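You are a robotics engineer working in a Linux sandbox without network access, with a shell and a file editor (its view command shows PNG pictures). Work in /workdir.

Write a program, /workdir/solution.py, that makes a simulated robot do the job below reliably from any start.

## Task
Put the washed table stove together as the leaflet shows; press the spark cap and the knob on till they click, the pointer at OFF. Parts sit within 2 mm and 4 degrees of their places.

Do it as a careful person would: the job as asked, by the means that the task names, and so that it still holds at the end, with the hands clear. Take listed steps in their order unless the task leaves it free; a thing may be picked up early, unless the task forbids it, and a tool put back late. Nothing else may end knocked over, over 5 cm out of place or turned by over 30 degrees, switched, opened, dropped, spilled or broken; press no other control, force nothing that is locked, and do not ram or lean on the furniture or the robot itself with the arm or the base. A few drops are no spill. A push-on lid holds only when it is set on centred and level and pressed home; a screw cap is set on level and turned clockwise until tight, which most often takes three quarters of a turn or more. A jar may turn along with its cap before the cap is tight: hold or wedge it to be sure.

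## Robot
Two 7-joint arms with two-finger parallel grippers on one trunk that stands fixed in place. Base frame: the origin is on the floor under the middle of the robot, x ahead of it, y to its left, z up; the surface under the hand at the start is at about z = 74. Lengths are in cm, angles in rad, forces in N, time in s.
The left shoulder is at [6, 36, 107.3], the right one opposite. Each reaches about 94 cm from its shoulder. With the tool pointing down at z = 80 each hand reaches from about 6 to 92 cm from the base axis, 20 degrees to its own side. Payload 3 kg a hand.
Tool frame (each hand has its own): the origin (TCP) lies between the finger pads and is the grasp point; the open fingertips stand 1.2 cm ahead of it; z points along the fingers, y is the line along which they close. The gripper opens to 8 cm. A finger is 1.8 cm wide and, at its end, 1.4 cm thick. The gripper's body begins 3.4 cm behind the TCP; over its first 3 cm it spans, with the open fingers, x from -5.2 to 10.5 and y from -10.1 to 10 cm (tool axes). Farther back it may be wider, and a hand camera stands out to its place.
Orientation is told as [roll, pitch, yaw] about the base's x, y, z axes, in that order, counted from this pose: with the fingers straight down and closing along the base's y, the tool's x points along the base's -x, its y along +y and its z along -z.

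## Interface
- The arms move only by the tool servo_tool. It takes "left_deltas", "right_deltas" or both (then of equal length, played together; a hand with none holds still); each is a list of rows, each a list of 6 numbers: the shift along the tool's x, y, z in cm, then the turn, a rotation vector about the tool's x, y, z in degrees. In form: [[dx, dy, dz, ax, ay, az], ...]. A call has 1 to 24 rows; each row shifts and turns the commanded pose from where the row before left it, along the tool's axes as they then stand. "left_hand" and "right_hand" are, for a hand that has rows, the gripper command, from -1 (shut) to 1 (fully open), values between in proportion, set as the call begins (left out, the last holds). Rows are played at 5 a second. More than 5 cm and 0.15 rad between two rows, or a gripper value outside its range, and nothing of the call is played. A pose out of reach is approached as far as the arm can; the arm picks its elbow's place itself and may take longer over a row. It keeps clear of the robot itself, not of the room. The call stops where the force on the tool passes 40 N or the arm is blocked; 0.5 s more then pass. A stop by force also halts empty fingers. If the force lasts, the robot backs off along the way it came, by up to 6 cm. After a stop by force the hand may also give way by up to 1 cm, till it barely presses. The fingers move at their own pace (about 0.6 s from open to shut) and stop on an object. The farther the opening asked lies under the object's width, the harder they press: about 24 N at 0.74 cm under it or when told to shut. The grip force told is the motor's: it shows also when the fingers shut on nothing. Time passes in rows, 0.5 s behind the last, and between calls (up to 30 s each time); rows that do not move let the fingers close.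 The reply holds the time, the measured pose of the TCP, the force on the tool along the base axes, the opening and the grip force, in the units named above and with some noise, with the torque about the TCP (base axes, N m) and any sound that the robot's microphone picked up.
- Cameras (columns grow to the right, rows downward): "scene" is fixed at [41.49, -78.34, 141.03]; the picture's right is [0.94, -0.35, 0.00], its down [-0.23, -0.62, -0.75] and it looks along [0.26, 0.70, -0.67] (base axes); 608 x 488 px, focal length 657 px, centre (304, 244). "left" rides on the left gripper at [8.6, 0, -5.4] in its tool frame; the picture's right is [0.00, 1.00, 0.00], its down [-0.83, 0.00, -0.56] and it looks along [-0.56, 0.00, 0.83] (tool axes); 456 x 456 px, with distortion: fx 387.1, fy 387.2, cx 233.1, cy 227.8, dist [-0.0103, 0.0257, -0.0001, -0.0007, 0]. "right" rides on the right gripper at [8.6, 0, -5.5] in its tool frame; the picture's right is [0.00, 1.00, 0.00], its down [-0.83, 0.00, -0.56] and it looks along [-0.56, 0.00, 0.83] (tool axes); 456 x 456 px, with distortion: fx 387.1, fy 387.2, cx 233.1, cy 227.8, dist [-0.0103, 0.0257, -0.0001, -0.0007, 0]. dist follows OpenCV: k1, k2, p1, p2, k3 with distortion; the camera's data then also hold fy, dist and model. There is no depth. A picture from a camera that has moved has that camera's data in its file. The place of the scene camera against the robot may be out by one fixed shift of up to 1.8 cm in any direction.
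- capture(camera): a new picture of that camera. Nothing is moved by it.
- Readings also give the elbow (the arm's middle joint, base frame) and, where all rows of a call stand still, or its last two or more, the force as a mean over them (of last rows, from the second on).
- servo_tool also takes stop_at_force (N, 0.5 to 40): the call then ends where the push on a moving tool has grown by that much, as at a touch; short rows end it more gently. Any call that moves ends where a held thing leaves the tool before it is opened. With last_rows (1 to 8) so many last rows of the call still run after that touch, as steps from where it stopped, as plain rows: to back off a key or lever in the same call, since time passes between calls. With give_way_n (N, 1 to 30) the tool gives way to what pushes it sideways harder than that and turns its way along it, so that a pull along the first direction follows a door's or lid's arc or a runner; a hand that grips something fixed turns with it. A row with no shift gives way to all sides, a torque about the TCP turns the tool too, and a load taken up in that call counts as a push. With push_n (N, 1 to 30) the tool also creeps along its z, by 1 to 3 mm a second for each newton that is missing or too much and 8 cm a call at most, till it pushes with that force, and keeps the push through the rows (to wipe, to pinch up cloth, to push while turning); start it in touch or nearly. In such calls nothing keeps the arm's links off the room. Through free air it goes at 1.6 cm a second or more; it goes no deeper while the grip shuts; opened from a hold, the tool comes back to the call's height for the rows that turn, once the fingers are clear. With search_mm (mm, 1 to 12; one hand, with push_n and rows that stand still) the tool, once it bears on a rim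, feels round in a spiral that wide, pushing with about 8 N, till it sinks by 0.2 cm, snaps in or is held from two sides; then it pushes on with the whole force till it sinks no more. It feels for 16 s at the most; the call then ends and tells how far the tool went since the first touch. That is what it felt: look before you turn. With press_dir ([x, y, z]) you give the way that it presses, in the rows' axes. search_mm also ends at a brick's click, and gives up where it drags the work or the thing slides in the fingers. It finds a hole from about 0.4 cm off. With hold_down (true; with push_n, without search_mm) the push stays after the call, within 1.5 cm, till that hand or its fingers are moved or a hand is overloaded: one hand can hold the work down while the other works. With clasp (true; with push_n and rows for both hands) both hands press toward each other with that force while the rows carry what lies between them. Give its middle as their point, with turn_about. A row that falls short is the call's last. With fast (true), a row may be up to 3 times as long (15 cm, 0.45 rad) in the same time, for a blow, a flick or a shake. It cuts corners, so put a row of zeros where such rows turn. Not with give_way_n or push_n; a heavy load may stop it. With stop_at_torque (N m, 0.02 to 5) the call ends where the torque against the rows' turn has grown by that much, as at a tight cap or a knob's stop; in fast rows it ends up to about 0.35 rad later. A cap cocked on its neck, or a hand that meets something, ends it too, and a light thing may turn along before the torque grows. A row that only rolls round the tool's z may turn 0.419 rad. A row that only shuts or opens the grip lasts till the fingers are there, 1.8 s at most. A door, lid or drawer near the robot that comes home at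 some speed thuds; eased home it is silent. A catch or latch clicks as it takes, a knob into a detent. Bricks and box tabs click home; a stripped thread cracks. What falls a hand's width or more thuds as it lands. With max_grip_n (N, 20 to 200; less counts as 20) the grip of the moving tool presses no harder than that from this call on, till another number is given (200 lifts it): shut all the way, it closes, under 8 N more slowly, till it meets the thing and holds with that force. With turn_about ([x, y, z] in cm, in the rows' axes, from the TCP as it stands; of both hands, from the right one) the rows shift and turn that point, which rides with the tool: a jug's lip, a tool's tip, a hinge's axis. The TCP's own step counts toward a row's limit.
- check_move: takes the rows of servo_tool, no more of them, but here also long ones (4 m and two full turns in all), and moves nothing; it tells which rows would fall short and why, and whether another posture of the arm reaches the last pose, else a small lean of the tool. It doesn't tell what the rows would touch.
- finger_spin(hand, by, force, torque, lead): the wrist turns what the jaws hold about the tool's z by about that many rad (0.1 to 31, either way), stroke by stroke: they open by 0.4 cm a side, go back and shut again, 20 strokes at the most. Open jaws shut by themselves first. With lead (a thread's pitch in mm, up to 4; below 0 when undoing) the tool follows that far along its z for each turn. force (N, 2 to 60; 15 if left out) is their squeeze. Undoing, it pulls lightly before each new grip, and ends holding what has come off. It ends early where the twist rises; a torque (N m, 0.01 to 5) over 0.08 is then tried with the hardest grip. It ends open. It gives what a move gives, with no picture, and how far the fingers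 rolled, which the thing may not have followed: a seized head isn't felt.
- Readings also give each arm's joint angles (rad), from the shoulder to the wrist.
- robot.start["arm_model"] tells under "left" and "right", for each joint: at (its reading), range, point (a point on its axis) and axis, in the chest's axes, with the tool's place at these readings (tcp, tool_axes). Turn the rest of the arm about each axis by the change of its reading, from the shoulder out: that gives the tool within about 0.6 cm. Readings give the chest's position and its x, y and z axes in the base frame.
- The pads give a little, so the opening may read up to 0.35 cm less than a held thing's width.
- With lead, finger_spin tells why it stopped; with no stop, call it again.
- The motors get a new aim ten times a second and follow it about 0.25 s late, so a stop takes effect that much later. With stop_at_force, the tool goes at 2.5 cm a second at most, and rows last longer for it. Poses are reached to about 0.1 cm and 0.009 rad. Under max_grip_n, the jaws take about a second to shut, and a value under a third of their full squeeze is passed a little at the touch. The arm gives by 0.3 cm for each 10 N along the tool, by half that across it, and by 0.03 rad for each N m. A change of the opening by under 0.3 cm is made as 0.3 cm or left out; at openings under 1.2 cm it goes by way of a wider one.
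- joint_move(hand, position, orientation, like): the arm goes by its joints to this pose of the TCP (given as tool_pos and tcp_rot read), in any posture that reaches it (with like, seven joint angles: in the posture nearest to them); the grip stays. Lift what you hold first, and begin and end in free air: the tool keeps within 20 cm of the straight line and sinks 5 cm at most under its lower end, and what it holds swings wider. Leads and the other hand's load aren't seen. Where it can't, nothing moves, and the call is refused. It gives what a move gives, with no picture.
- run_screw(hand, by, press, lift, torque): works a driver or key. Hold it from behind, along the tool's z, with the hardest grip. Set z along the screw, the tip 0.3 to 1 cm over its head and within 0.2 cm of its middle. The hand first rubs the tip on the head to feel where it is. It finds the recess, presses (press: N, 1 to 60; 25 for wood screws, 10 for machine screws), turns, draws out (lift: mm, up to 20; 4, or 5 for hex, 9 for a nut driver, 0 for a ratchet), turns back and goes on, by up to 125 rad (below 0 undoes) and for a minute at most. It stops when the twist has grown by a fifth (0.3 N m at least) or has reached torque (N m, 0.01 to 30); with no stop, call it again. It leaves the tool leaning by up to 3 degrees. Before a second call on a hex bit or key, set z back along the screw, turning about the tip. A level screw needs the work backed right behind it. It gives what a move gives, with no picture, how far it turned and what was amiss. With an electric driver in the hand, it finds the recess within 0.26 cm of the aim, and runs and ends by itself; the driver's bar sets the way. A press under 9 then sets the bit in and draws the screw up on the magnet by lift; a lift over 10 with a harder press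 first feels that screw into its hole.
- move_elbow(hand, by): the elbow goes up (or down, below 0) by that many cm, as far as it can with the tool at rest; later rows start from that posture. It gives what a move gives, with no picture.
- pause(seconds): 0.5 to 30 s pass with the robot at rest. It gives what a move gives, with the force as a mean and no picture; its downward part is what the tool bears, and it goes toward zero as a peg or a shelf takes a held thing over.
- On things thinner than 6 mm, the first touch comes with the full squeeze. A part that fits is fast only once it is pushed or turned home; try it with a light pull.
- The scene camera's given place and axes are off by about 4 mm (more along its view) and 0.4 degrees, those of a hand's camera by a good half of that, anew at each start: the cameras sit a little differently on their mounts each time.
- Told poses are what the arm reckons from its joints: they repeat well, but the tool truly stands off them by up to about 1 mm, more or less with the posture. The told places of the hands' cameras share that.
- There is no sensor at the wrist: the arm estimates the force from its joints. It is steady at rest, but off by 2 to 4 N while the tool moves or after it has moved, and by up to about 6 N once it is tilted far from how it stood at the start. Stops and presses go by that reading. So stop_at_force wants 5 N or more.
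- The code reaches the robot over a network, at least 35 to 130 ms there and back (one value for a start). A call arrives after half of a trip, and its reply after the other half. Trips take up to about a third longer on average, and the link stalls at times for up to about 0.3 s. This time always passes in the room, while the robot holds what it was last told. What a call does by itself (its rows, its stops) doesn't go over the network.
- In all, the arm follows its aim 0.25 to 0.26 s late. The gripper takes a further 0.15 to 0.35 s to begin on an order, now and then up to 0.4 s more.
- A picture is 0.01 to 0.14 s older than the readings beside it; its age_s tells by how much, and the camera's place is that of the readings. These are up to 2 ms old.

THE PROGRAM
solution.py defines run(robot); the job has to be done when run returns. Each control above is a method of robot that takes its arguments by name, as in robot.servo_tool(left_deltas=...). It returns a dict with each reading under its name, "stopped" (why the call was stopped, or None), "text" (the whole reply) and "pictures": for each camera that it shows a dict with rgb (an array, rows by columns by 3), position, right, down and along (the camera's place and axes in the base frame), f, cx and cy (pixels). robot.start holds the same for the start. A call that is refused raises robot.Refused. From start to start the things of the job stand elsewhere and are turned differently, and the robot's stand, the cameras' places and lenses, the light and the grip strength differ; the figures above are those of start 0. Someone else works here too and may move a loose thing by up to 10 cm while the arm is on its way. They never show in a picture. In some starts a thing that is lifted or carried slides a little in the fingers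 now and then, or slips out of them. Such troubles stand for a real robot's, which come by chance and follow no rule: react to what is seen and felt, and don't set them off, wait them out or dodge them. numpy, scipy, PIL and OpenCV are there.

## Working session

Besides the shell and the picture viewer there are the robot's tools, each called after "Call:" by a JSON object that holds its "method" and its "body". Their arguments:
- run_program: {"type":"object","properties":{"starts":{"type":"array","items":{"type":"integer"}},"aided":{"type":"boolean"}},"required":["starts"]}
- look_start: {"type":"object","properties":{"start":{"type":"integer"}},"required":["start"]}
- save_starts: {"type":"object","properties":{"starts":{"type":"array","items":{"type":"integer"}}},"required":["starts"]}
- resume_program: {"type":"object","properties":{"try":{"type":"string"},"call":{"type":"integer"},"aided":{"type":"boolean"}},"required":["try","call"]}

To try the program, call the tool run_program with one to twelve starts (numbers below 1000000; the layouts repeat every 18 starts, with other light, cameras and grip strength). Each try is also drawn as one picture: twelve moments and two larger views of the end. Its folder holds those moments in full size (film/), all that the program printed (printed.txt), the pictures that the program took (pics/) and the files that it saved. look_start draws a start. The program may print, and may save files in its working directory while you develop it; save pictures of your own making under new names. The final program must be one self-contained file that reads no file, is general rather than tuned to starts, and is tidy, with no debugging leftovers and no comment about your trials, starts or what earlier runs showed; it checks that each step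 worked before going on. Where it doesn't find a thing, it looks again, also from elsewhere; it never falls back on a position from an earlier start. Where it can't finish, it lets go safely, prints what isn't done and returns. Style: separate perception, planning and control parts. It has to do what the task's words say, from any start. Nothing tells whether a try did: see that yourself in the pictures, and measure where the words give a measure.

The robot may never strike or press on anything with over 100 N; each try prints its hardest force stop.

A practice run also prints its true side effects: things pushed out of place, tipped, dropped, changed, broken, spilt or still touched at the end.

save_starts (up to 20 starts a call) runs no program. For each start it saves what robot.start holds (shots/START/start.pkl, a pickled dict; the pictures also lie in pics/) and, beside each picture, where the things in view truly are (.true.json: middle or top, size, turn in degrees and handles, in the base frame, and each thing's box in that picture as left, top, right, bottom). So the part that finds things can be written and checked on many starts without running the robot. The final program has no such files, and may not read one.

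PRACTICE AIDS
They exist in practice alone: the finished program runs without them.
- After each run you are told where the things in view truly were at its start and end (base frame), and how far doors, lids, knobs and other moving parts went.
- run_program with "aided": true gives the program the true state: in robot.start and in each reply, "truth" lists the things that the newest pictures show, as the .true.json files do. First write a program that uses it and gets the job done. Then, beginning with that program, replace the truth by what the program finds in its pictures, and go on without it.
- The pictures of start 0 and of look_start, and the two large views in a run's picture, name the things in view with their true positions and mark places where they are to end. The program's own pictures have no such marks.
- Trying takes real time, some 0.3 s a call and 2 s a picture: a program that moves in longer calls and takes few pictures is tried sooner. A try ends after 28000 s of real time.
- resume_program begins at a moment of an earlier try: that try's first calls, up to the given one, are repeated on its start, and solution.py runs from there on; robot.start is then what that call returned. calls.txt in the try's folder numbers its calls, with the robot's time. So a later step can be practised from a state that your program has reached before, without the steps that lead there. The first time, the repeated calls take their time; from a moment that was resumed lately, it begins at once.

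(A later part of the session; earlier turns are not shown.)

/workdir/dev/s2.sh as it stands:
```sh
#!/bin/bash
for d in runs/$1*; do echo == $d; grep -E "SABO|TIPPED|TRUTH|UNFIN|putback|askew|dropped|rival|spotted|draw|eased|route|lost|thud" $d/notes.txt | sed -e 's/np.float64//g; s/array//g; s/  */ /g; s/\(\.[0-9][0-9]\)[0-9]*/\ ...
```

Call:
{"method": "run_program", "body": {"starts": [200,201,202,203,204,205,206,207,208,209,210,211], "aided": true}}

```text
start 200: the program ran to its end; ended at 672 s after 358 calls; force stops 0; side effects: none; picture: runs/033_start200/film.png
truly, at the start (base frame, cm): blue spill dish middle [68.8, -24.5, 74.7], turned -95.0 degrees; burner body middle [52.8, -24.6, 75.4], turned -177.0 degrees; small brass crown middle [63.7, 11.3, 75.0], turned 64.0 degrees; small flame disc middle [52.8, 12.2, 74.6], turned -124.0 degrees; large brass crown middle [54.8, -38.6, 74.7], turned 96.0 degrees; black flame ring middle [50.2, 28.3, 74.5], turned -130.0 degrees; pan support middle [68.9, 28.8, 77.0], turned -20.0 degrees; chrome bezel middle [81.4, -40.7, 74.3], turned 92.0 degrees; stove knob middle [73.0, -36.2, 75.1], turned 12.0 degrees; red spark cap middle [46.4, 4.4, 74.8], turned -104.0 degrees; table stove middle [63.5, -4.0, 77.5], turned -90.0 degrees; stove leaflet middle [85.5, -12.0, 88.7], turned -88.0 degrees; steel katori bowl middle [42.8, -58.5, 75.4], turned 90.0 degrees
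truly, at the end (base frame, cm): blue spill dish middle [66.0, -4.0, 79.7], turned -94.0 degrees; burner body middle [66.0, -4.0, 80.5], turned -163.0 degrees; small brass crown middle [66.1, -4.0, 82.0], turned 154.0 degrees; small flame disc middle [66.0, -4.0, 83.0], turned -93.0 degrees; large brass crown middle [66.0, -4.1, 81.4], turned 66.0 degrees; black flame ring middle [66.0, -3.9, 82.1], turned 176.0 degrees; pan support middle [66.0, -4.0, 82.0], turned -90.0 degrees; chrome bezel middle [54.2, -9.2, 79.3], turned 77.0 degrees; stove knob middle [54.2, -9.2, 80.9], turned -91.0 degrees; red spark cap middle [54.0, 1.8, 80.1], turned -150.0 degrees; steel noodle bowl middle [41.8, 45.3, 75.4], turned -90.0 degrees; table stove middle [63.5, -4.0, 77.5], turned -90.0 degrees; press handle middle [54.8, 44.3, 74.8], turned -180.0 degrees; stove leaflet middle [85.5, -12.0, 88.7], turned -88.0 degrees
The stove is put together.

start 201: the program ran to its end; ended at 674 s after 339 calls; force stops 0; side effects: none; picture: runs/033_start201/film.png
truly, at the start (base frame, cm): blue spill dish middle [74.3, -15.5, 74.7], turned -87.0 degrees; burner body middle [57.2, -12.7, 75.4], turned -87.0 degrees; small brass crown middle [70.1, 23.5, 75.0], turned 74.0 degrees; small flame disc middle [57.7, 21.7, 74.6], turned -76.0 degrees; large brass crown middle [55.4, -23.2, 74.7], turned -88.0 degrees; black flame ring middle [66.8, 37.2, 74.5], turned 8.0 degrees; pan support middle [86.4, 32.2, 77.0], turned -166.0 degrees; chrome bezel middle [82.3, -29.2, 74.3], turned -29.0 degrees; stove knob middle [67.1, -32.4, 75.1], turned 159.0 degrees; red spark cap middle [63.0, 24.5, 74.8], turned -99.0 degrees; table stove middle [68.5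, 6.0, 77.5], turned -90.0 degrees; steel katori bowl middle [47.8, -48.5, 75.4], turned 90.0 degrees; stove leaflet middle [91.1, -2.2, 88.7], turned -88.0 degrees
truly, at the end (base frame, cm): blue spill dish middle [71.0, 6.0, 79.7], turned -87.0 degrees; burner body middle [71.1, 6.0, 80.5], turned -86.0 degrees; small brass crown middle [71.1, 6.0, 82.0], turned 84.0 degrees; small flame disc middle [71.0, 6.0, 83.0], turned 179.0 degrees; large brass crown middle [71.0, 6.0, 81.4], turned -56.0 degrees; black flame ring middle [71.1, 6.0, 82.1], turned 6.0 degrees; pan support middle [71.0, 6.0, 82.0], turned -180.0 degrees; chrome bezel middle [59.2, 0.8, 79.3], turned -15.0 degrees; stove knob middle [59.2, 0.8, 80.9], turned -90.0 degrees; red spark cap middle [59.0, 11.8, 80.1], turned -69.0 degrees; steel katori bowl middle [47.8, -48.5, 75.4], turned 90.0 degrees; table stove middle [68.5, 6.0, 77.5], turned -90.0 degrees; steel katori bowl middle [47.8, -59.5, 75.4], turned 90.0 degrees; coconut cham-cham middle [61.8, -52.3, 75.5], turned -180.0 degrees; sweets plate middle [61.8, -55.0, 74.8], turned 90.0 degrees; coconut cham-cham middle [61.8, -57.8, 75.5], turned -180.0 degrees
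The stove is put together.

start 202: the program ran to its end; ended at 577 s after 295 calls; force stops 0; side effects: none; picture: runs/033_start202/film.png
truly, at the start (base frame, cm): blue spill dish middle [73.1, -19.9, 74.7], turned -90.0 degrees; burner body middle [57.1, -16.7, 75.4], turned 157.0 degrees; small brass crown middle [60.2, 37.0, 75.0], turned 60.0 degrees; small flame disc middle [58.8, 15.9, 74.6], turned -95.0 degrees; large brass crown middle [58.6, -32.1, 74.7], turned 151.0 degrees; black flame ring middle [56.5, 28.5, 74.5], turned 89.0 degrees; pan support middle [74.9, 23.4, 77.0], turned -90.0 degrees; chrome bezel middle [72.0, -39.6, 74.3], turned -84.0 degrees; stove knob middle [81.8, -32.7, 75.1], turned -34.0 degrees; red spark cap middle [76.3, 34.8, 74.8], turned -112.0 degrees; table stove middle [68.5, 1.0, 77.5], turned -90.0 degrees; press handle middle [59.8, 49.3, 74.8], turned -180.0 degrees; steel katori bowl middle [47.8, -53.5, 75.4], turned 90.0 degrees; steel noodle bowl middle [46.8, 50.3, 75.4], turned -90.0 degrees
truly, at the end (base frame, cm): blue spill dish middle [71.0, 1.0, 79.7], turned -90.0 degrees; burner body middle [70.9, 1.0, 80.5], turned 142.0 degrees; small brass crown middle [71.0, 0.9, 82.0], turned 47.0 degrees; small flame disc middle [71.1, 1.0, 83.0], turned 11.0 degrees; large brass crown middle [70.9, 1.1, 81.4], turned -178.0 degrees; black flame ring middle [71.0, 1.1, 82.1], turned 102.0 degrees; pan support middle [71.0, 1.0, 82.0], turned -90.0 degrees; chrome bezel middle [59.2, -4.2, 79.3], turned -53.0 degrees; stove knob middle [59.2, -4.2, 80.9], turned -91.0 degrees; red spark cap middle [59.0, 6.8, 80.1], turned -155.0 degrees; table stove middle [68.5, 1.0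, 77.5], turned -90.0 degrees; steel katori bowl middle [47.8, -53.5, 75.4], turned 90.0 degrees; steel katori bowl middle [47.8, -64.5, 75.4], turned 90.0 degrees; coconut cham-cham middle [61.8, -57.3, 75.5], turned -180.0 degrees; stove leaflet middle [91.8, -4.5, 88.7], turned -89.0 degrees; sweets plate middle [61.8, -60.0, 74.8], turned 90.0 degrees
The stove is put together.

start 203: the program ran to its end; ended at 569 s after 305 calls; force stops 0; side effects: none; picture: runs/033_start203/film.png
truly, at the start (base frame, cm): blue spill dish middle [62.7, -10.3, 74.7], turned -89.0 degrees; burner body middle [47.8, -10.9, 75.4], turned -17.0 degrees; small brass crown middle [52.1, 31.5, 75.0], turned 126.0 degrees; small flame disc middle [46.0, 31.4, 74.6], turned 101.0 degrees; large brass crown middle [47.5, -24.4, 74.7], turned -124.0 degrees; black flame ring middle [47.5, 41.9, 74.5], turned -173.0 degrees; pan support middle [70.3, 38.2, 77.0], turned -95.0 degrees; chrome bezel middle [58.7, -23.5, 74.3], turned -109.0 degrees; stove knob middle [71.4, -22.2, 75.1], turned -74.0 degrees; red spark cap middle [58.4, 43.4, 74.8], turned -33.0 degrees; table stove middle [58.5, 11.0, 77.5], turned -90.0 degrees; stove leaflet middle [80.3, 4.7, 88.7], turned -88.0 degrees; press handle middle [49.8, 59.3, 74.8], turned -180.0 degrees; steel noodle bowl middle [36.8, 60.3, 75.4], turned -90.0 degrees
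truly, at the end (base frame, cm): blue spill dish middle [60.9, 10.9, 79.7], turned -89.0 degrees; burner body middle [61.0, 11.0, 80.5], turned -32.0 degrees; small brass crown middle [61.0, 11.1, 82.0], turned 170.0 degrees; small flame disc middle [61.0, 11.0, 83.0], turned 131.0 degrees; large brass crown middle [61.0, 11.0, 81.4], turned -94.0 degrees; black flame ring middle [60.9, 11.0, 82.1], turned 171.0 degrees; pan support middle [60.9, 11.0, 82.0], turned 180.0 degrees; chrome bezel middle [49.3, 5.8, 79.3], turned -76.0 degrees; stove knob middle [49.2, 5.8, 80.9], turned -90.0 degrees; red spark cap middle [49.0, 16.8, 80.1], turned -78.0 degrees; steel katori bowl middle [37.8, -43.5, 75.4], turned 90.0 degrees; steel katori bowl middle [37.8, -54.5, 75.4], turned 90.0 degrees; coconut cham-cham middle [51.8, -47.2, 75.5], turned -180.0 degrees; table stove middle [58.5, 11.0, 77.5], turned -90.0 degrees; coconut cham-cham middle [51.8, -52.7, 75.5], turned -180.0 degrees; sweets plate middle [51.8, -50.0, 74.8], turned 90.0 degrees
The stove is put together.

start 204: the program ran to its end; ended at 584 s after 298 calls; force stops 0; side effects: none; picture: runs/033_start204/film.png
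truly, at the start (base frame, cm): blue spill dish middle [68.9, -20.8, 74.7], turned -97.0 degrees; burner body middle [54.6, -19.4, 75.4], turned -68.0 degrees; small brass crown middle [56.8, 18.5, 75.0], turned -86.0 degrees; small flame disc middle [50.2, 16.7, 74.6], turned -138.0 degrees; large brass crown middle [52.6, -32.6, 74.7], turned -69.0 degrees; black flame ring middle [54.5, 28.7, 74.5], turned -73.0 degrees; pan support middle [73.2, 26.7, 77.0], turned -14.0 degrees; chrome bezel middle [63.2, -39.5, 74.3], turned -144.0 degrees; stove knob middle [73.7, -35.2, 75.1], turned 82.0 degrees; red spark cap middle [46.6, 0.6, 74.8], turned 19.0 degrees; table stove middle [63.5, 1.0, 77.5], turned -90.0 degrees; stove leaflet middle [85.0, -10.3, 88.7], turned -89.0 degrees; coconut cham-cham middle [56.8, -57.2, 75.5], turned -180.0 degrees
truly, at the end (base frame, cm): blue spill dish middle [66.0, 1.0, 79.7], turned -97.0 degrees; burner body middle [66.0, 1.0, 80.5], turned -53.0 degrees; small brass crown middle [66.0, 1.1, 82.0], turned 19.0 degrees; small flame disc middle [65.9, 1.0, 83.0], turned 146.0 degrees; large brass crown middle [66.1, 1.0, 81.4], turned -40.0 degrees; black flame ring middle [66.0, 1.0, 82.1], turned -101.0 degrees; pan support middle [65.9, 1.0, 82.0], turned -90.0 degrees; chrome bezel middle [54.1, -4.2, 79.3], turned -114.0 degrees; stove knob middle [54.2, -4.2, 80.9], turned -90.0 degrees; red spark cap middle [54.0, 6.8, 80.1], turned -25.0 degrees; steel katori bowl middle [42.8, -53.5, 75.4], turned 90.0 degrees; table stove middle [63.5, 1.0, 77.5], turned -90.0 degrees; steel katori bowl middle [42.8, -64.5, 75.4], turned 90.0 degrees; coconut cham-cham middle [56.8, -57.2, 75.5], turned -180.0 degrees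; sweets plate middle [56.8, -60.0, 74.8], turned 90.0 degrees; coconut cham-cham middle [56.8, -62.7, 75.5], turned -180.0 degrees
The stove is put together.

start 205: the program ran to its end; ended at 712 s after 368 calls; force stops 0; side effects: none; picture: runs/033_start205/film.png
truly, at the start (base frame, cm): blue spill dish middle [74.8, -16.1, 74.7], turned -91.0 degrees; burner body middle [59.7, -15.2, 75.4], turned 81.0 degrees; small brass crown middle [65.7, 27.0, 75.0], turned -97.0 degrees; small flame disc middle [67.1, 42.5, 74.6], turned 117.0 degrees; large brass crown middle [57.5, -28.1, 74.7], turned 76.0 degrees; black flame ring middle [56.0, 30.6, 74.5], turned -167.0 degrees; pan support middle [83.4, 32.8, 77.0], turned 155.0 degrees; chrome bezel middle [67.8, -31.3, 74.3], turned 105.0 degrees; stove knob middle [81.7, -29.2, 75.1], turned 51.0 degrees; red spark cap middle [56.2, 21.5, 74.8], turned 92.0 degrees; table stove middle [68.5, 6.0, 77.5], turned -90.0 degrees; coconut cham-cham middle [61.8, -52.2, 75.5], turned -180.0 degrees; steel katori bowl middle [47.8, -48.5, 75.4], turned 90.0 degrees; sweets plate middle [61.8, -55.0, 74.8], turned 90.0 degrees; coconut cham-cham middle [61.8, -57.7, 75.5], turned -180.0 degrees
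truly, at the end (base frame, cm): blue spill dish middle [70.9, 6.0, 79.7], turned -90.0 degrees; burner body middle [71.0, 6.1, 80.5], turned 125.0 degrees; small brass crown middle [71.1, 6.1, 82.0], turned -53.0 degrees; small flame disc middle [71.1, 6.0, 83.0], turned 100.0 degrees; large brass crown middle [71.0, 6.1, 81.4], turned 36.0 degrees; black flame ring middle [70.9, 6.0, 82.1], turned -166.0 degrees; pan support middle [71.1, 6.1, 82.0], turned 90.0 degrees; chrome bezel middle [59.2, 0.8, 79.3], turned 134.0 degrees; stove knob middle [59.2, 0.8, 80.9], turned -90.0 degrees; red spark cap middle [59.0, 11.8, 80.1], turned 107.0 degrees; steel katori bowl middle [47.8, -48.5, 75.4], turned 90.0 degrees; table stove middle [68.5, 6.0, 77.5], turned -90.0 degrees; steel katori bowl middle [47.8, -59.5, 75.4], turned 90.0 degrees; coconut cham-cham middle [61.8, -52.2, 75.5], turned -180.0 degrees; sweets plate middle [61.8, -55.0, 74.8], turned 90.0 degrees; coconut cham-cham middle [61.8, -57.7, 75.5], turned -180.0 degrees
The stove is put together.

start 206: the program ran to its end; ended at 529 s after 279 calls; force stops 0; side effects: none; picture: runs/033_start206/film.png
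truly, at the start (base frame, cm): blue spill dish middle [58.6, -3.0, 74.7], turned -93.0 degrees; burner body middle [44.4, -2.8, 75.4], turned -85.0 degrees; small brass crown middle [69.6, 37.8, 75.0], turned -21.0 degrees; small flame disc middle [40.7, 35.3, 74.6], turned -124.0 degrees; large brass crown middle [40.4, -23.0, 74.7], turned -68.0 degrees; black flame ring middle [43.4, 56.4, 74.5], turned -166.0 degrees; pan support middle [56.6, 38.8, 77.0], turned -85.0 degrees; chrome bezel middle [40.8, -12.5, 74.3], turned 151.0 degrees; stove knob middle [61.3, -15.5, 75.1], turned -85.0 degrees; red spark cap middle [63.6, 51.8, 74.8], turned -173.0 degrees; table stove middle [53.5, 16.0, 77.5], turned -90.0 degrees; press handle middle [44.8, 64.3, 74.8], turned -180.0 degrees; stove leaflet middle [76.4, 8.0, 88.7], turned -90.0 degrees; coconut cham-cham middle [46.8, -42.2, 75.5], turned -180.0 degrees; steel noodle bowl middle [31.8, 65.3, 75.4], turned -90.0 degrees
truly, at the end (base frame, cm): blue spill dish middle [55.9, 16.0, 79.7], turned -77.0 degrees; burner body middle [56.0, 16.0, 80.5], turned -38.0 degrees; small brass crown middle [56.0, 16.0, 82.0], turned -11.0 degrees; small flame disc middle [56.1, 16.0, 83.0], turned -108.0 degrees; large brass crown middle [56.0, 16.0, 81.4], turned -68.0 degrees; black flame ring middle [56.0, 16.1, 82.1], turned 179.0 degrees; pan support middle [56.0, 16.1, 82.0], turned -90.0 degrees; chrome bezel middle [44.1, 10.8, 79.3], turned -180.0 degrees; stove knob middle [44.2, 10.8, 80.9], turned -88.0 degrees; red spark cap middle [44.0, 21.8, 80.1], turned 142.0 degrees; steel katori bowl middle [32.8, -49.5, 75.4], turned 90.0 degrees; coconut cham-cham middle [46.8, -47.7, 75.5], turned -180.0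 degrees; coconut cham-cham middle [46.8, -42.2, 75.5], turned -180.0 degrees; steel katori bowl middle [32.8, -38.5, 75.4], turned 90.0 degrees; sweets plate middle [46.8, -45.0, 74.8], turned 90.0 degrees; table stove middle [53.5, 16.0, 77.5], turned -90.0 degrees
The stove is put together.

start 207: the program ran to its end; ended at 601 s after 299 calls; force stops 0; side effects: none; picture: runs/033_start207/film.png
truly, at the start (base frame, cm): blue spill dish middle [68.8, -15.8, 74.7], turned 173.0 degrees; burner body middle [53.6, -12.4, 75.4], turned -84.0 degrees; small brass crown middle [55.5, 24.0, 75.0], turned -161.0 degrees; small flame disc middle [48.2, 21.1, 74.6], turned -60.0 degrees; large brass crown middle [51.4, -24.7, 74.7], turned 130.0 degrees; black flame ring middle [59.0, 36.9, 74.5], turned -135.0 degrees; pan support middle [76.6, 31.9, 77.0], turned 11.0 degrees; chrome bezel middle [66.4, -29.8, 74.3], turned -1.0 degrees; stove knob middle [80.6, -29.0, 75.1], turned 102.0 degrees; red spark cap middle [47.3, 35.3, 74.8], turned -111.0 degrees; stove leaflet middle [84.9, -0.3, 88.7], turned -90.0 degrees; table stove middle [63.5, 6.0, 77.5], turned -90.0 degrees; coconut cham-cham middle [56.8, -52.3, 75.5], turned -180.0 degrees
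truly, at the end (base frame, cm): blue spill dish middle [66.0, 6.0, 79.7], turned 173.0 degrees; burner body middle [66.0, 5.9, 80.5], turned -71.0 degrees; small brass crown middle [66.0, 6.0, 82.0], turned -103.0 degrees; small flame disc middle [66.1, 6.1, 83.0], turned -47.0 degrees; large brass crown middle [66.0, 5.9, 81.4], turned 154.0 degrees; black flame ring middle [66.0, 6.0, 82.1], turned -135.0 degrees; pan support middle [66.0, 6.0, 82.0], turned 0.0 degrees; chrome bezel middle [54.1, 0.8, 79.3], turned 29.0 degrees; stove knob middle [54.2, 0.8, 80.9], turned -90.0 degrees; red spark cap middle [54.0, 11.8, 80.1], turned -155.0 degrees; steel katori bowl middle [42.8, -48.5, 75.4], turned 90.0 degrees; table stove middle [63.5, 6.0, 77.5], turned -90.0 degrees; steel katori bowl middle [42.8, -59.5, 75.4], turned 90.0 degrees; coconut cham-cham middle [56.8, -52.3, 75.5], turned -180.0 degrees; sweets plate middle [56.8, -55.0, 74.8], turned 90.0 degrees; coconut cham-cham middle [56.8, -57.8, 75.5], turned -180.0 degrees
The stove is put together.

start 208: the program ran to its end; ended at 587 s after 298 calls; force stops 0; side effects: none; picture: runs/033_start208/film.png
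truly, at the start (base frame, cm): blue spill dish middle [64.9, -8.9, 74.7], turned -90.0 degrees; burner body middle [44.1, -7.4, 75.4], turned 47.0 degrees; small brass crown middle [45.7, 31.9, 75.0], turned 83.0 degrees; small flame disc middle [43.1, 38.4, 74.6], turned -156.0 degrees; large brass crown middle [49.7, -22.2, 74.7], turned 31.0 degrees; black flame ring middle [53.1, 47.5, 74.5], turned -10.0 degrees; pan support middle [60.5, 32.2, 77.0], turned 2.0 degrees; chrome bezel middle [64.3, -24.6, 74.3], turned -91.0 degrees; stove knob middle [71.4, -24.6, 75.1], turned 47.0 degrees; red spark cap middle [49.1, 39.1, 74.8], turned -85.0 degrees; table stove middle [58.5, 11.0, 77.5], turned -90.0 degrees; stove leaflet middle [81.4, 5.2, 88.7], turned -89.0 degrees; sweets plate middle [51.8, -50.0, 74.8], turned 90.0 degrees
truly, at the end (base frame, cm): blue spill dish middle [61.0, 11.0, 79.7], turned -90.0 degrees; burner body middle [61.0, 11.0, 80.5], turned 105.0 degrees; small brass crown middle [60.9, 10.9, 82.0], turned 116.0 degrees; small flame disc middle [61.0, 10.9, 83.0], turned -155.0 degrees; large brass crown middle [61.0, 10.9, 81.4], turned 61.0 degrees; black flame ring middle [61.0, 11.0, 82.1], turned 4.0 degrees; pan support middle [61.0, 11.0, 82.0], turned 0.0 degrees; chrome bezel middle [49.2, 5.8, 79.3], turned -61.0 degrees; stove knob middle [49.2, 5.8, 80.9], turned -89.0 degrees; red spark cap middle [49.0, 16.8, 80.1], turned -120.0 degrees; steel katori bowl middle [37.8, -43.5, 75.4], turned 90.0 degrees; steel katori bowl middle [37.8, -54.5, 75.4], turned 90.0 degrees; table stove middle [58.5, 11.0, 77.5], turned -90.0 degrees; coconut cham-cham middle [51.8, -47.3, 75.5], turned -180.0 degrees; coconut cham-cham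 middle [51.8, -52.8, 75.5], turned -180.0 degrees; sweets plate middle [51.8, -50.0, 74.8], turned 90.0 degrees
The stove is put together.

start 209: the program ran to its end; ended at 594 s after 306 calls; force stops 0; side effects: none; picture: runs/033_start209/film.png
truly, at the start (base frame, cm): blue spill dish middle [73.8, -14.5, 74.7], turned -86.0 degrees; burner body middle [58.8, -12.0, 75.4], turned 128.0 degrees; small brass crown middle [65.2, 30.3, 75.0], turned 155.0 degrees; small flame disc middle [52.6, 21.6, 74.6], turned -14.0 degrees; large brass crown middle [61.1, -28.4, 74.7], turned 86.0 degrees; black flame ring middle [59.8, 40.4, 74.5], turned -20.0 degrees; pan support middle [78.9, 31.4, 77.0], turned 84.0 degrees; chrome bezel middle [76.7, -32.4, 74.3], turned -36.0 degrees; stove knob middle [93.6, -28.5, 75.1], turned -112.0 degrees; red spark cap middle [60.7, 22.4, 74.8], turned 148.0 degrees; table stove middle [68.5, 6.0, 77.5], turned -90.0 degrees; stove leaflet middle [90.5, -0.7, 88.7], turned -91.0 degrees; steel katori bowl middle [47.8, -48.5, 75.4], turned 90.0 degrees; press handle middle [59.8, 54.3, 74.8], turned -180.0 degrees
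truly, at the end (base frame, cm): blue spill dish middle [71.0, 6.0, 79.7], turned -85.0 degrees; burner body middle [71.0, 6.0, 80.5], turned 113.0 degrees; small brass crown middle [71.0, 6.1, 82.0], turned 155.0 degrees; small flame disc middle [71.0, 6.1, 83.0], turned -29.0 degrees; large brass crown middle [71.0, 6.0, 81.4], turned 116.0 degrees; black flame ring middle [71.1, 6.1, 82.1], turned -55.0 degrees; pan support middle [71.0, 6.0, 82.0], turned 0.0 degrees; chrome bezel middle [59.2, 0.9, 79.3], turned -6.0 degrees; stove knob middle [59.2, 0.8, 80.9], turned -90.0 degrees; red spark cap middle [59.0, 11.8, 80.1], turned -167.0 degrees; steel katori bowl middle [47.8, -48.5, 75.4], turned 90.0 degrees; table stove middle [68.5, 6.0, 77.5], turned -90.0 degrees; steel katori bowl middle [47.8, -59.5, 75.4], turned 90.0 degrees; coconut cham-cham middle [61.8, -52.2, 75.5], turned -180.0 degrees; sweets plate middle [61.8, -55.0, 74.8], turned 90.0 degrees; coconut cham-cham middle [61.8, -57.7, 75.5], turned -180.0 degrees
The stove is put together.

start 210: the program ran to its end; ended at 670 s after 347 calls; force stops 0; side effects: none; picture: runs/033_start210/film.png
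truly, at the start (base frame, cm): blue spill dish middle [64.5, -8.5, 74.7], turned -83.0 degrees; burner body middle [49.3, -7.7, 75.4], turned 174.0 degrees; small brass crown middle [54.5, 25.8, 75.0], turned 12.0 degrees; small flame disc middle [60.4, 26.1, 74.6], turned 156.0 degrees; large brass crown middle [47.1, -23.5, 74.7], turned 84.0 degrees; black flame ring middle [51.3, 43.5, 74.5], turned 122.0 degrees; pan support middle [74.4, 45.9, 77.0], turned -123.0 degrees; chrome bezel middle [56.7, -22.2, 74.3], turned -80.0 degrees; stove knob middle [82.9, -24.5, 75.1], turned -100.0 degrees; red spark cap middle [45.7, 24.4, 74.8], turned 156.0 degrees; table stove middle [58.5, 11.0, 77.5], turned -90.0 degrees; stove leaflet middle [81.3, 3.6, 88.7], turned -89.0 degrees; press handle middle [49.8, 59.3, 74.8], turned -180.0 degrees
truly, at the end (base frame, cm): blue spill dish middle [61.0, 11.0, 79.7], turned -83.0 degrees; burner body middle [61.1, 11.0, 80.5], turned 159.0 degrees; small brass crown middle [61.0, 11.0, 82.0], turned 72.0 degrees; small flame disc middle [61.0, 11.0, 83.0], turned -122.0 degrees; large brass crown middle [61.0, 11.0, 81.4], turned 141.0 degrees; black flame ring middle [61.1, 11.0, 82.1], turned 121.0 degrees; pan support middle [61.0, 11.0, 82.0], turned -180.0 degrees; chrome bezel middle [49.2, 5.8, 79.3], turned -45.0 degrees; stove knob middle [49.2, 5.8, 80.9], turned -91.0 degrees; red spark cap middle [49.0, 16.8, 80.1], turned -159.0 degrees; steel katori bowl middle [37.8, -43.5, 75.4], turned 90.0 degrees; steel katori bowl middle [37.8, -54.5, 75.4], turned 90.0 degrees; table stove middle [58.5, 11.0, 77.5], turned -90.0 degrees; coconut cham-cham middle [51.8, -47.3, 75.5], turned -180.0 degrees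; coconut cham-cham middle [51.8, -52.8, 75.5], turned -180.0 degrees; sweets plate middle [51.8, -50.0, 74.8], turned 90.0 degrees
The stove is put together.

start 211: the program ran to its end; ended at 624 s after 331 calls; force stops 0; side effects: none; picture: runs/033_start211/film.png
truly, at the start (base frame, cm): blue spill dish middle [65.1, -12.1, 74.7], turned -91.0 degrees; burner body middle [44.1, -9.7, 75.4], turned 116.0 degrees; small brass crown middle [47.6, 34.6, 75.0], turned -90.0 degrees; small flame disc middle [50.4, 28.8, 74.6], turned -146.0 degrees; large brass crown middle [48.2, -22.6, 74.7], turned -167.0 degrees; black flame ring middle [50.5, 49.0, 74.5], turned 24.0 degrees; pan support middle [69.8, 39.2, 77.0], turned 34.0 degrees; chrome bezel middle [58.6, -24.8, 74.3], turned -91.0 degrees; stove knob middle [80.1, -22.7, 75.1], turned -133.0 degrees; red spark cap middle [47.7, 39.7, 74.8], turned -69.0 degrees; stove leaflet middle [80.7, 3.9, 88.7], turned -92.0 degrees; table stove middle [58.5, 11.0, 77.5], turned -90.0 degrees; coconut cham-cham middle [51.8, -47.3, 75.5], turned -180.0 degrees
truly, at the end (base frame, cm): blue spill dish middle [61.0, 11.0, 79.7], turned -91.0 degrees; burner body middle [61.1, 11.0, 80.5], turned 146.0 degrees; small brass crown middle [61.0, 11.0, 82.0], turned -46.0 degrees; small flame disc middle [61.0, 11.0, 83.0], turned -86.0 degrees; large brass crown middle [61.1, 11.0, 81.4], turned -137.0 degrees; black flame ring middle [61.0, 11.0, 82.1], turned -6.0 degrees; pan support middle [61.1, 11.0, 82.0], turned 0.0 degrees; chrome bezel middle [49.2, 5.9, 79.3], turned -50.0 degrees; stove knob middle [49.2, 5.8, 80.9], turned -90.0 degrees; red spark cap middle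 [49.0, 16.8, 80.1], turned -114.0 degrees; steel katori bowl middle [37.8, -43.5, 75.4], turned 90.0 degrees; steel katori bowl middle [37.8, -54.5, 75.4], turned 90.0 degrees; table stove middle [58.5, 11.0, 77.5], turned -90.0 degrees; coconut cham-cham middle [51.8, -47.3, 75.5], turned -180.0 degrees; coconut cham-cham middle [51.8, -52.8, 75.5], turned -180.0 degrees; sweets plate middle [51.8, -50.0, 74.8], turned 90.0 degrees
The stove is put together.
```

```bash
cd /workdir && python3 dev/s1.py 033 | sed -e 's/np.float64//g; s/array//g; s/\(\.[0-9][0-9]\)[0-9]*/\1/g' | cut -c1-165
```

```text
== 033_start200 The stove is put together.
   [299s c155 p35] eased large crown [-0.06 0.13 -0. ] [-0.05 0.18 0.00]
   [351s c181 p40] seated flame ring [ 0.05 -0.34 0. ] 0.0 0.28 150 anyhow [-0.34 -0.59 0.42 ] 0.1 0.80
   [351s c181 p40] faults flame ring {'off centre', 'perched'}
   [367s c190 p40] eased flame ring [ 0.39 0.68 -0. ] [ 0.37 0.70 -0.05]
   [381s c201 p41] eased flame ring [-0.10 0.1 -0. ] [-0.17 0.11 0.01]
   [397s c213 p42] eased flame disc [-0.05 0.12 -0. ] [-0.06 0.07 -0.06]
   [581s c304 p58] reply right [ 64.45 -23.97 86.31] [1.2, 0.3, -0.4] 0.0 stopped in row 12 (right hand): the held thing left the tool; the commanded pose is now the
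   [583s c305 p58] lost knob [ 64.46 -23.98 86.28] 0.0
   [583s c305 p58] route failed right True [ 64.46 -23.98 86.28] [54.28 -9.24 86.29] [0.81, 0.54, -0.63, 2.02, 0.47, 0.72, -0.53]
   [628s c328 p64] set knob False [0.02 0.02 0.98 ] [0.00 0.00 0.00]
   [644s c342 p67] stove [-0.02 0.01 -0.00] -0.00 0.40 65
   last seen: dish:0.02 body:0.04 crown:0.13 disc:0.03 crown:0.09 ring:0.03 support:0.03/0.3 bezel:0.05 cap:0.06 knob:0.03/-1.0 [667s c356 p69] 
== 033_start201 The stove is put together.
   [102s c49 p17] held spill dish [0.01 6.43 1.84] [-0. -0.00 -0. ] 0.78 77 slid [-0.02 6.44 1.89] [-0. -0.00 -0. ] 0.86
   [181s c93 p25] lost small crown [70.15 23.48 78.53] 0.0
   [208s c102 p28] standing small crown [70.65 23.76 74.49 ] 0.37 0.50 151
   [225s c110 p28] putback small crown [71.18 24.11 76.31] (([-0.07, -0.04, 0. ]), (-1.04)) [-0.01 0.01 0.03]
   [333s c163 p39] standing large crown [ 54.34 -21.86 74.03] 0.0 0.02 249
   [338s c166 p40] spotted large crown [ 57.73 -27.95 74.78] True
   [458s c226 p52] stove [ 0.00 -0.01 0. ] 0.00 0.44 74
   [613s c305 p65] stove [-0.03 -0.03 -0.00] 0.0 0.43 64
   [666s c334 p67] eased flame disc [-0.14 -0.01 -0. ] [-0.12 -0.02 -0.04]
   [667s c336 p68] stove [-0.01 0.01 0.02 ] 0.0 0.44 160
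   last seen: dish:0.01 body:0.06 crown:0.09 disc:0.00 crown:0.03 ring:0.11 support:0.03/0.5 bezel:0.10 cap:0.04 knob:0.03/-0.5 [667s c336 p68] 
   moved large brass crown [ 55.4 -23.2  74.7] [ 57.7 -28.1  74.7] call 162
== 033_start202 The stove is put together.
   [332s c168 p39] eased flame disc [ 0.12 -0.12 -0. ] [ 0.18 -0.13 -0.05]
   [460s c232 p51] set spark cap False [-0.00 -0.00 0.62] [-0. -0.00 0.00]
   [530s c273 p58] stove [-0.03 0.01 -0.00] -0.00 0.28 66
   [534s c276 p59] stove [-0.05 0.02 -0.00] -0.0 0.33 131
   [553s c287 p60] stove [-0.05 0.00 -0.00] -0.00 0.32 44
   last seen: dish:0.04 body:0.09 crown:0.13 disc:0.05 crown:0.12 ring:0.08 support:0.04/0.3 bezel:0.01 cap:0.02 knob:0.04/-0.5 [572s c293 p61] 
== 033_start203 The stove is put together.
   [105s c51 p17] held spill dish [0.02 6.41 1.86] [ 0.01 -0.01 0. ] 0.65 82 slid [-0.01 6.42 2.09] [0.02 0.00 0. ] 0.85
   [260s c136 p34] set large crown True [-0.08 0.06 0.02] [-0.00 0.00 0.00]
   [327s c175 p39] eased flame disc [ 0.07 0.15 -0. ] [ 0.20 0.09 -0.16]
   [529s c285 p58] stove [-0.30 -0.11 -0.00] 0.00 0.29 24
   [562s c300 p59] eased flame disc [-0.08 -0.10 -0. ] [-0.07 -0.12 -0.13]
   [563s c302 p60] stove [-0.00 0.01 0.02 ] 0.00 0.43 160
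   last seen: dish:0.08 body:0.07 crown:0.08 disc:0.02 crown:0.05 ring:0.10 support:0.07/-0.2 bezel:0.10 cap:0.03 knob:0.04/-0.4 [563s c302 p60] 
== 033_start204 The stove is put together.
   [95s c44 p16] spotted spark cap [46.50 0.66 74.85] True
   [125s c55 p18] held spill dish [-0.05 6.42 1.85] [ 0.00 -0.00 0. ] 0.81 83 slid [-0.11 6.44 1.90] [ 0.00 -0.00 0. ] 0.88
   [230s c115 p31] held flame disc [0.08 0.04 1.54 ] [ 0.00 -0.00 -0. ] 0.20 44 slid [0.01 0.03 2.09 ] [ 0.00 -0.01 -0. ] 0.70
   [348s c176 p41] eased flame ring [-0.11 0.03 -0. ] [-0.09 0.05 -0.02 ]
   [545s c279 p59] stove [-0.00 -0.04 0. ] 0.00 0.42 82
   last seen: dish:0.03 body:0.01 crown:0.05 disc:0.07 crown:0.08 ring:0.04 support:0.05/-0.1 bezel:0.02 cap:0.04 knob:0.03/0.2 [579s c296 p61] 
== 033_start205 The stove is put together.
   [150s c68 p20] standing burner body [ 59.55 -15.56 74.08] 0.0 0.02 433
   [170s c74 p21] spotted burner body [56.43 -9.62 75.54] True
   [319s c151 p37] seated large crown [0.01 0.03 0. ] 0.0 0.22 209 anyhow [ 0.44 -0.97 0.3 ] 0.09 0.86
   [319s c151 p37] faults large crown {'off centre', 'perched'}
   [336s c163 p37] eased large crown [-0.48 1.06 -0. ] [-0.49 1.09 0.03]
   [337s c165 p38] seated large crown [ 0.31 -0.34 0. ] -0.0 0.23 228 anyhow [ 0.30 -0.38 0.27] 0.07 0.87
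   [337s c165 p38] faults large crown {'off centre', 'perched'}
   [350s c176 p38] eased large crown [-0.36 0.46 -0. ] [-0.40 0.55 0.04]
   [352s c178 p39] seated large crown [ 0.23 -0.35 0. ] 0.0 0.26 228 anyhow [ 0.20 -0.33 0.26] 0.07 0.87
   [352s c178 p39] faults large crown {'off centre', 'perched'}
   [363s c187 p39] eased large crown [-0.25 0.42 -0. ] [-0.22 0.43 -0.19]
   [431s c225 p44] eased flame disc [-0.12 -0.04 -0. ] [-0.12 -0.01 -0.05]
   [503s c260 p51] reply right [ 67.74 -31.29 84.84] [0.1, 2.8, 0.8] 3.95 stopped in row 4 (right hand): the held thing left the tool; the commanded pose is now the 
   [504s c261 p51] lost bezel [ 67.75 -31.32 84.87] 0.0
   [504s c261 p51] route failed right True [ 67.75 -31.32 84.87] [59.23 0.76 84.83] [0.37, 0.54, -0.31, 1.94, 0.25, 0.68, -0.09]
   [593s c308 p61] set spark cap False [-0.01 0.01 0.61] [0.00 0. 0. ]
   [666s c348 p68] stove [ 0.04 -0.02 0.01] 0.0 0.33 102
   [693s c362 p69] unwind right [ 38.05 -45.05 101.84] [2.20, 0.76, -2.48, 2.77, 0.51, 1.07, -0.68]
   last seen: dish:0.08 body:0.07 crown:0.06 disc:0.04 crown:0.07 ring:0.08 support:0.10/0.3 bezel:0.01 cap:0.04 knob:0.11/-0.1 [707s c366 p70] 
   moved burner body [ 59.7 -15.2  75.4] [56.5 -9.5 75.4] call 67
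== 033_start206 The stove is put together.
   [290s c153 p38] held flame ring [-0.07 0.01 1.92 ] [-0.00 -0.02 -0. ] 0.36 100 slid [-0.10 0.03 1.88] [ 0.00 0.00 -0. ] 0.88
   last seen: dish:0.07 body:0.04 crown:0.03 disc:0.09 crown:0.01 ring:0.06 support:0.07/0.3 bezel:0.06 cap:0.04 knob:0.05/1.8 [524s c277 p59] 
== 033_start207 The stove is put together.
   [192s c94 p26] set small crown True [0.07 0.06 0.01 ] [0.00 0.00 0.00]
   [274s c137 p35] seated large crown [-0.01 0.02 0. ] 0.0 0.21 211 anyhow [-0.09 0.76 0.29 ] 0.08 0.80
   [274s c137 p35] faults large crown {'perched', 'off centre'}
   [290s c147 p35] eased large crown [ 0.10 -0.85 -0. ] [ 0.09 -0.85 0.01]
   [291s c149 p36] seated large crown [0.19 0.37 0.00] 0.0 0.25 215 anyhow [0.00 0.40 0.25] 0.07 0.85
   [291s c149 p36] faults large crown {'perched', 'off centre'}
   [302s c157 p36] eased large crown [-0.00 -0.50 -0. ] [-0.03 -0.45 -0.22]
   last seen: dish:0.05 body:0.06 crown:0.08 disc:0.08 crown:0.10 ring:0.06 support:0.06/0.2 bezel:0.07 cap:0.04 knob:0.04/0.4 [596s c297 p60] 
== 033_start208 The stove is put together.
   [320s c158 p39] seated flame ring [ 0.14 -0.32 -0. ] -0.0 0.43 148 anyhow [ 0.08 -0.42 0.33] 0.09 0.9
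   [320s c158 p39] faults flame ring {'perched', 'off centre'}
   [334s c167 p39] eased flame ring [-0.10 0.52 -0. ] [-0.08 0.52 -0.03]
   [344s c173 p41] standing pan support [61.28 30.92 74.00] -0.02 0.04 457
   [349s c176 p42] spotted pan support [66.27 34.58 77.06] True
   last seen: dish:0.04 body:0.05 crown:0.01 disc:0.08 crown:0.07 ring:0.03 support:0.03/0.2 bezel:0.07 cap:0.03 knob:0.02/0.4 [582s c296 p61] 
   moved pan support [60.5 32.2 77. ] [66.3 34.7 77. ] call 172
== 033_start209 The stove is put together.
   [273s c141 p34] set large crown True [ 0.08 -0.04 -0.01] [ 0.00 -0.00 -0.00]
   [326s c166 p39] seated flame ring [-0.08 -0.28 0.00] -0.0 0.34 147 anyhow [-0.39 -0.22 0.37] 0.09 0.79
   [326s c166 p39] faults flame ring {'off centre', 'perched'}
   [342s c177 p39] eased flame ring [ 0.48 0.27 -0. ] [0.42 0.30 0.09]
   [488s c254 p53] draw knob right (([-0. , -0.6, 0. ]), (-1.11e-16)) [-8. 0. 0.]
   last seen: dish:0.03 body:0.02 crown:0.05 disc:0.08 crown:0.05 ring:0.07 support:0.03/0.3 bezel:0.07 cap:0.02 knob:0.03/-0.3 [590s c304 p60] 
   moved stove knob [ 93.6 -28.4  75.1] [ 85.7 -28.3  75.1] call 265
== 033_start210 The stove is put together.
   [111s c51 p17] held spill dish [0.05 6.44 1.77] [ 0.00 -0.00 0. ] 0.76 77 slid [-0.01 6.46 1.83] [ 0.00 -0.00 -0. ] 0.85
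   [224s c115 p28] reply left [60.4 26.05 78.02] [0.1, 1.0, 0.3] 2.69 stopped in row 3 (left hand): the held thing left the tool; the commanded pose is now the measu
   [226s c116 p28] lost flame disc [60.4 26.04 78.01] 0.0
   [316s c160 p39] seated large crown [-0.30 -0.24 0. ] -0.0 0.24 204 anyhow [-0.02 1.10 0.27] 0.09 0.85
   [316s c160 p39] faults large crown {'perched', 'off centre'}
   [332s c170 p39] eased large crown [ 0.02 -1.20 -0. ] [ 0.05 -1.23 0.09]
   [333s c172 p40] seated large crown [0.15 0.42 0.00] -0.0 0.41 226 anyhow [0.09 0.32 0.23] 0.06 0.89
   [333s c172 p40] faults large crown {'perched', 'off centre'}
   [344s c181 p40] eased large crown [-0.12 -0.42 -0. ] [-0.16 -0.39 -0.10]
   [362s c194 p41] eased large crown [-0.07 0.16 -0. ] [-0.08 0.26 -0.00]
   [488s c253 p53] held bezel [0.06 0.04 1.40] [-0.00 -0.01 -0. ] 0.39 130 slid [-0.01 0.04 1.55] [-0.00 0.00 0. ] 0.75
   [561s c295 p59] draw knob right (([0., 0., 0.]), (-0.26)) [-8. 0. 0.]
   last seen: dish:0.02 body:0.05 crown:0.03 disc:0.04 crown:0.05 ring:0.10 support:0.01/0.2 bezel:0.08 cap:0.03 knob:0.01/-1.6 [665s c345 p66] 
   moved stove knob [ 82.9 -24.5  75.1] [ 75.1 -24.5  75.1] call 307
== 033_start211 The stove is put together.
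   [315s c163 p39] seated flame ring [ 0.04 -0.04 -0.00] -0.0 0.49 148 anyhow [ 0.17 -0.05 -0.15] 0.01 0.62
   [326s c172 p39] eased flame disc [ 0.11 0.04 -0. ] [ 0.08 0.05 -0.12]
   [396s c205 p46] reply right [54. -9.86 84.76] [1.3, -1.1, 1.4] 0.0 stopped in row 11 (right hand): the held thing left the tool; the commanded pose is now the mea
   [398s c206 p46] lost bezel [53.98 -9.87 84.76] 0.0
   [398s c206 p46] route failed right True [53.98 -9.87 84.76] [49.20 5.76 84.85 ] [0.34, 0.36, 0.14, 2.23, -0.09, 0.55, 0.31]
   [504s c269 p58] draw knob right (([0., 0., 0.]), (1.83)) [-8. 0. 0.]
   [566s c299 p63] stove [-0.05 0.00 0.00] -0.0 0.42 109
   [616s c326 p65] eased flame ring [-0.1 0.07 -0. ] [-0.16 0.00 -0.06]
   last seen: dish:0.06 body:0.05 crown:0.03 disc:0.03 crown:0.03 ring:0.02 support:0.08/0.1 bezel:0.11 cap:0.05 knob:0.01/0.1 [618s c328 p66] 
   moved stove knob [ 80.2 -22.7  75.1] [ 72.4 -22.6  75.1] call 280
```

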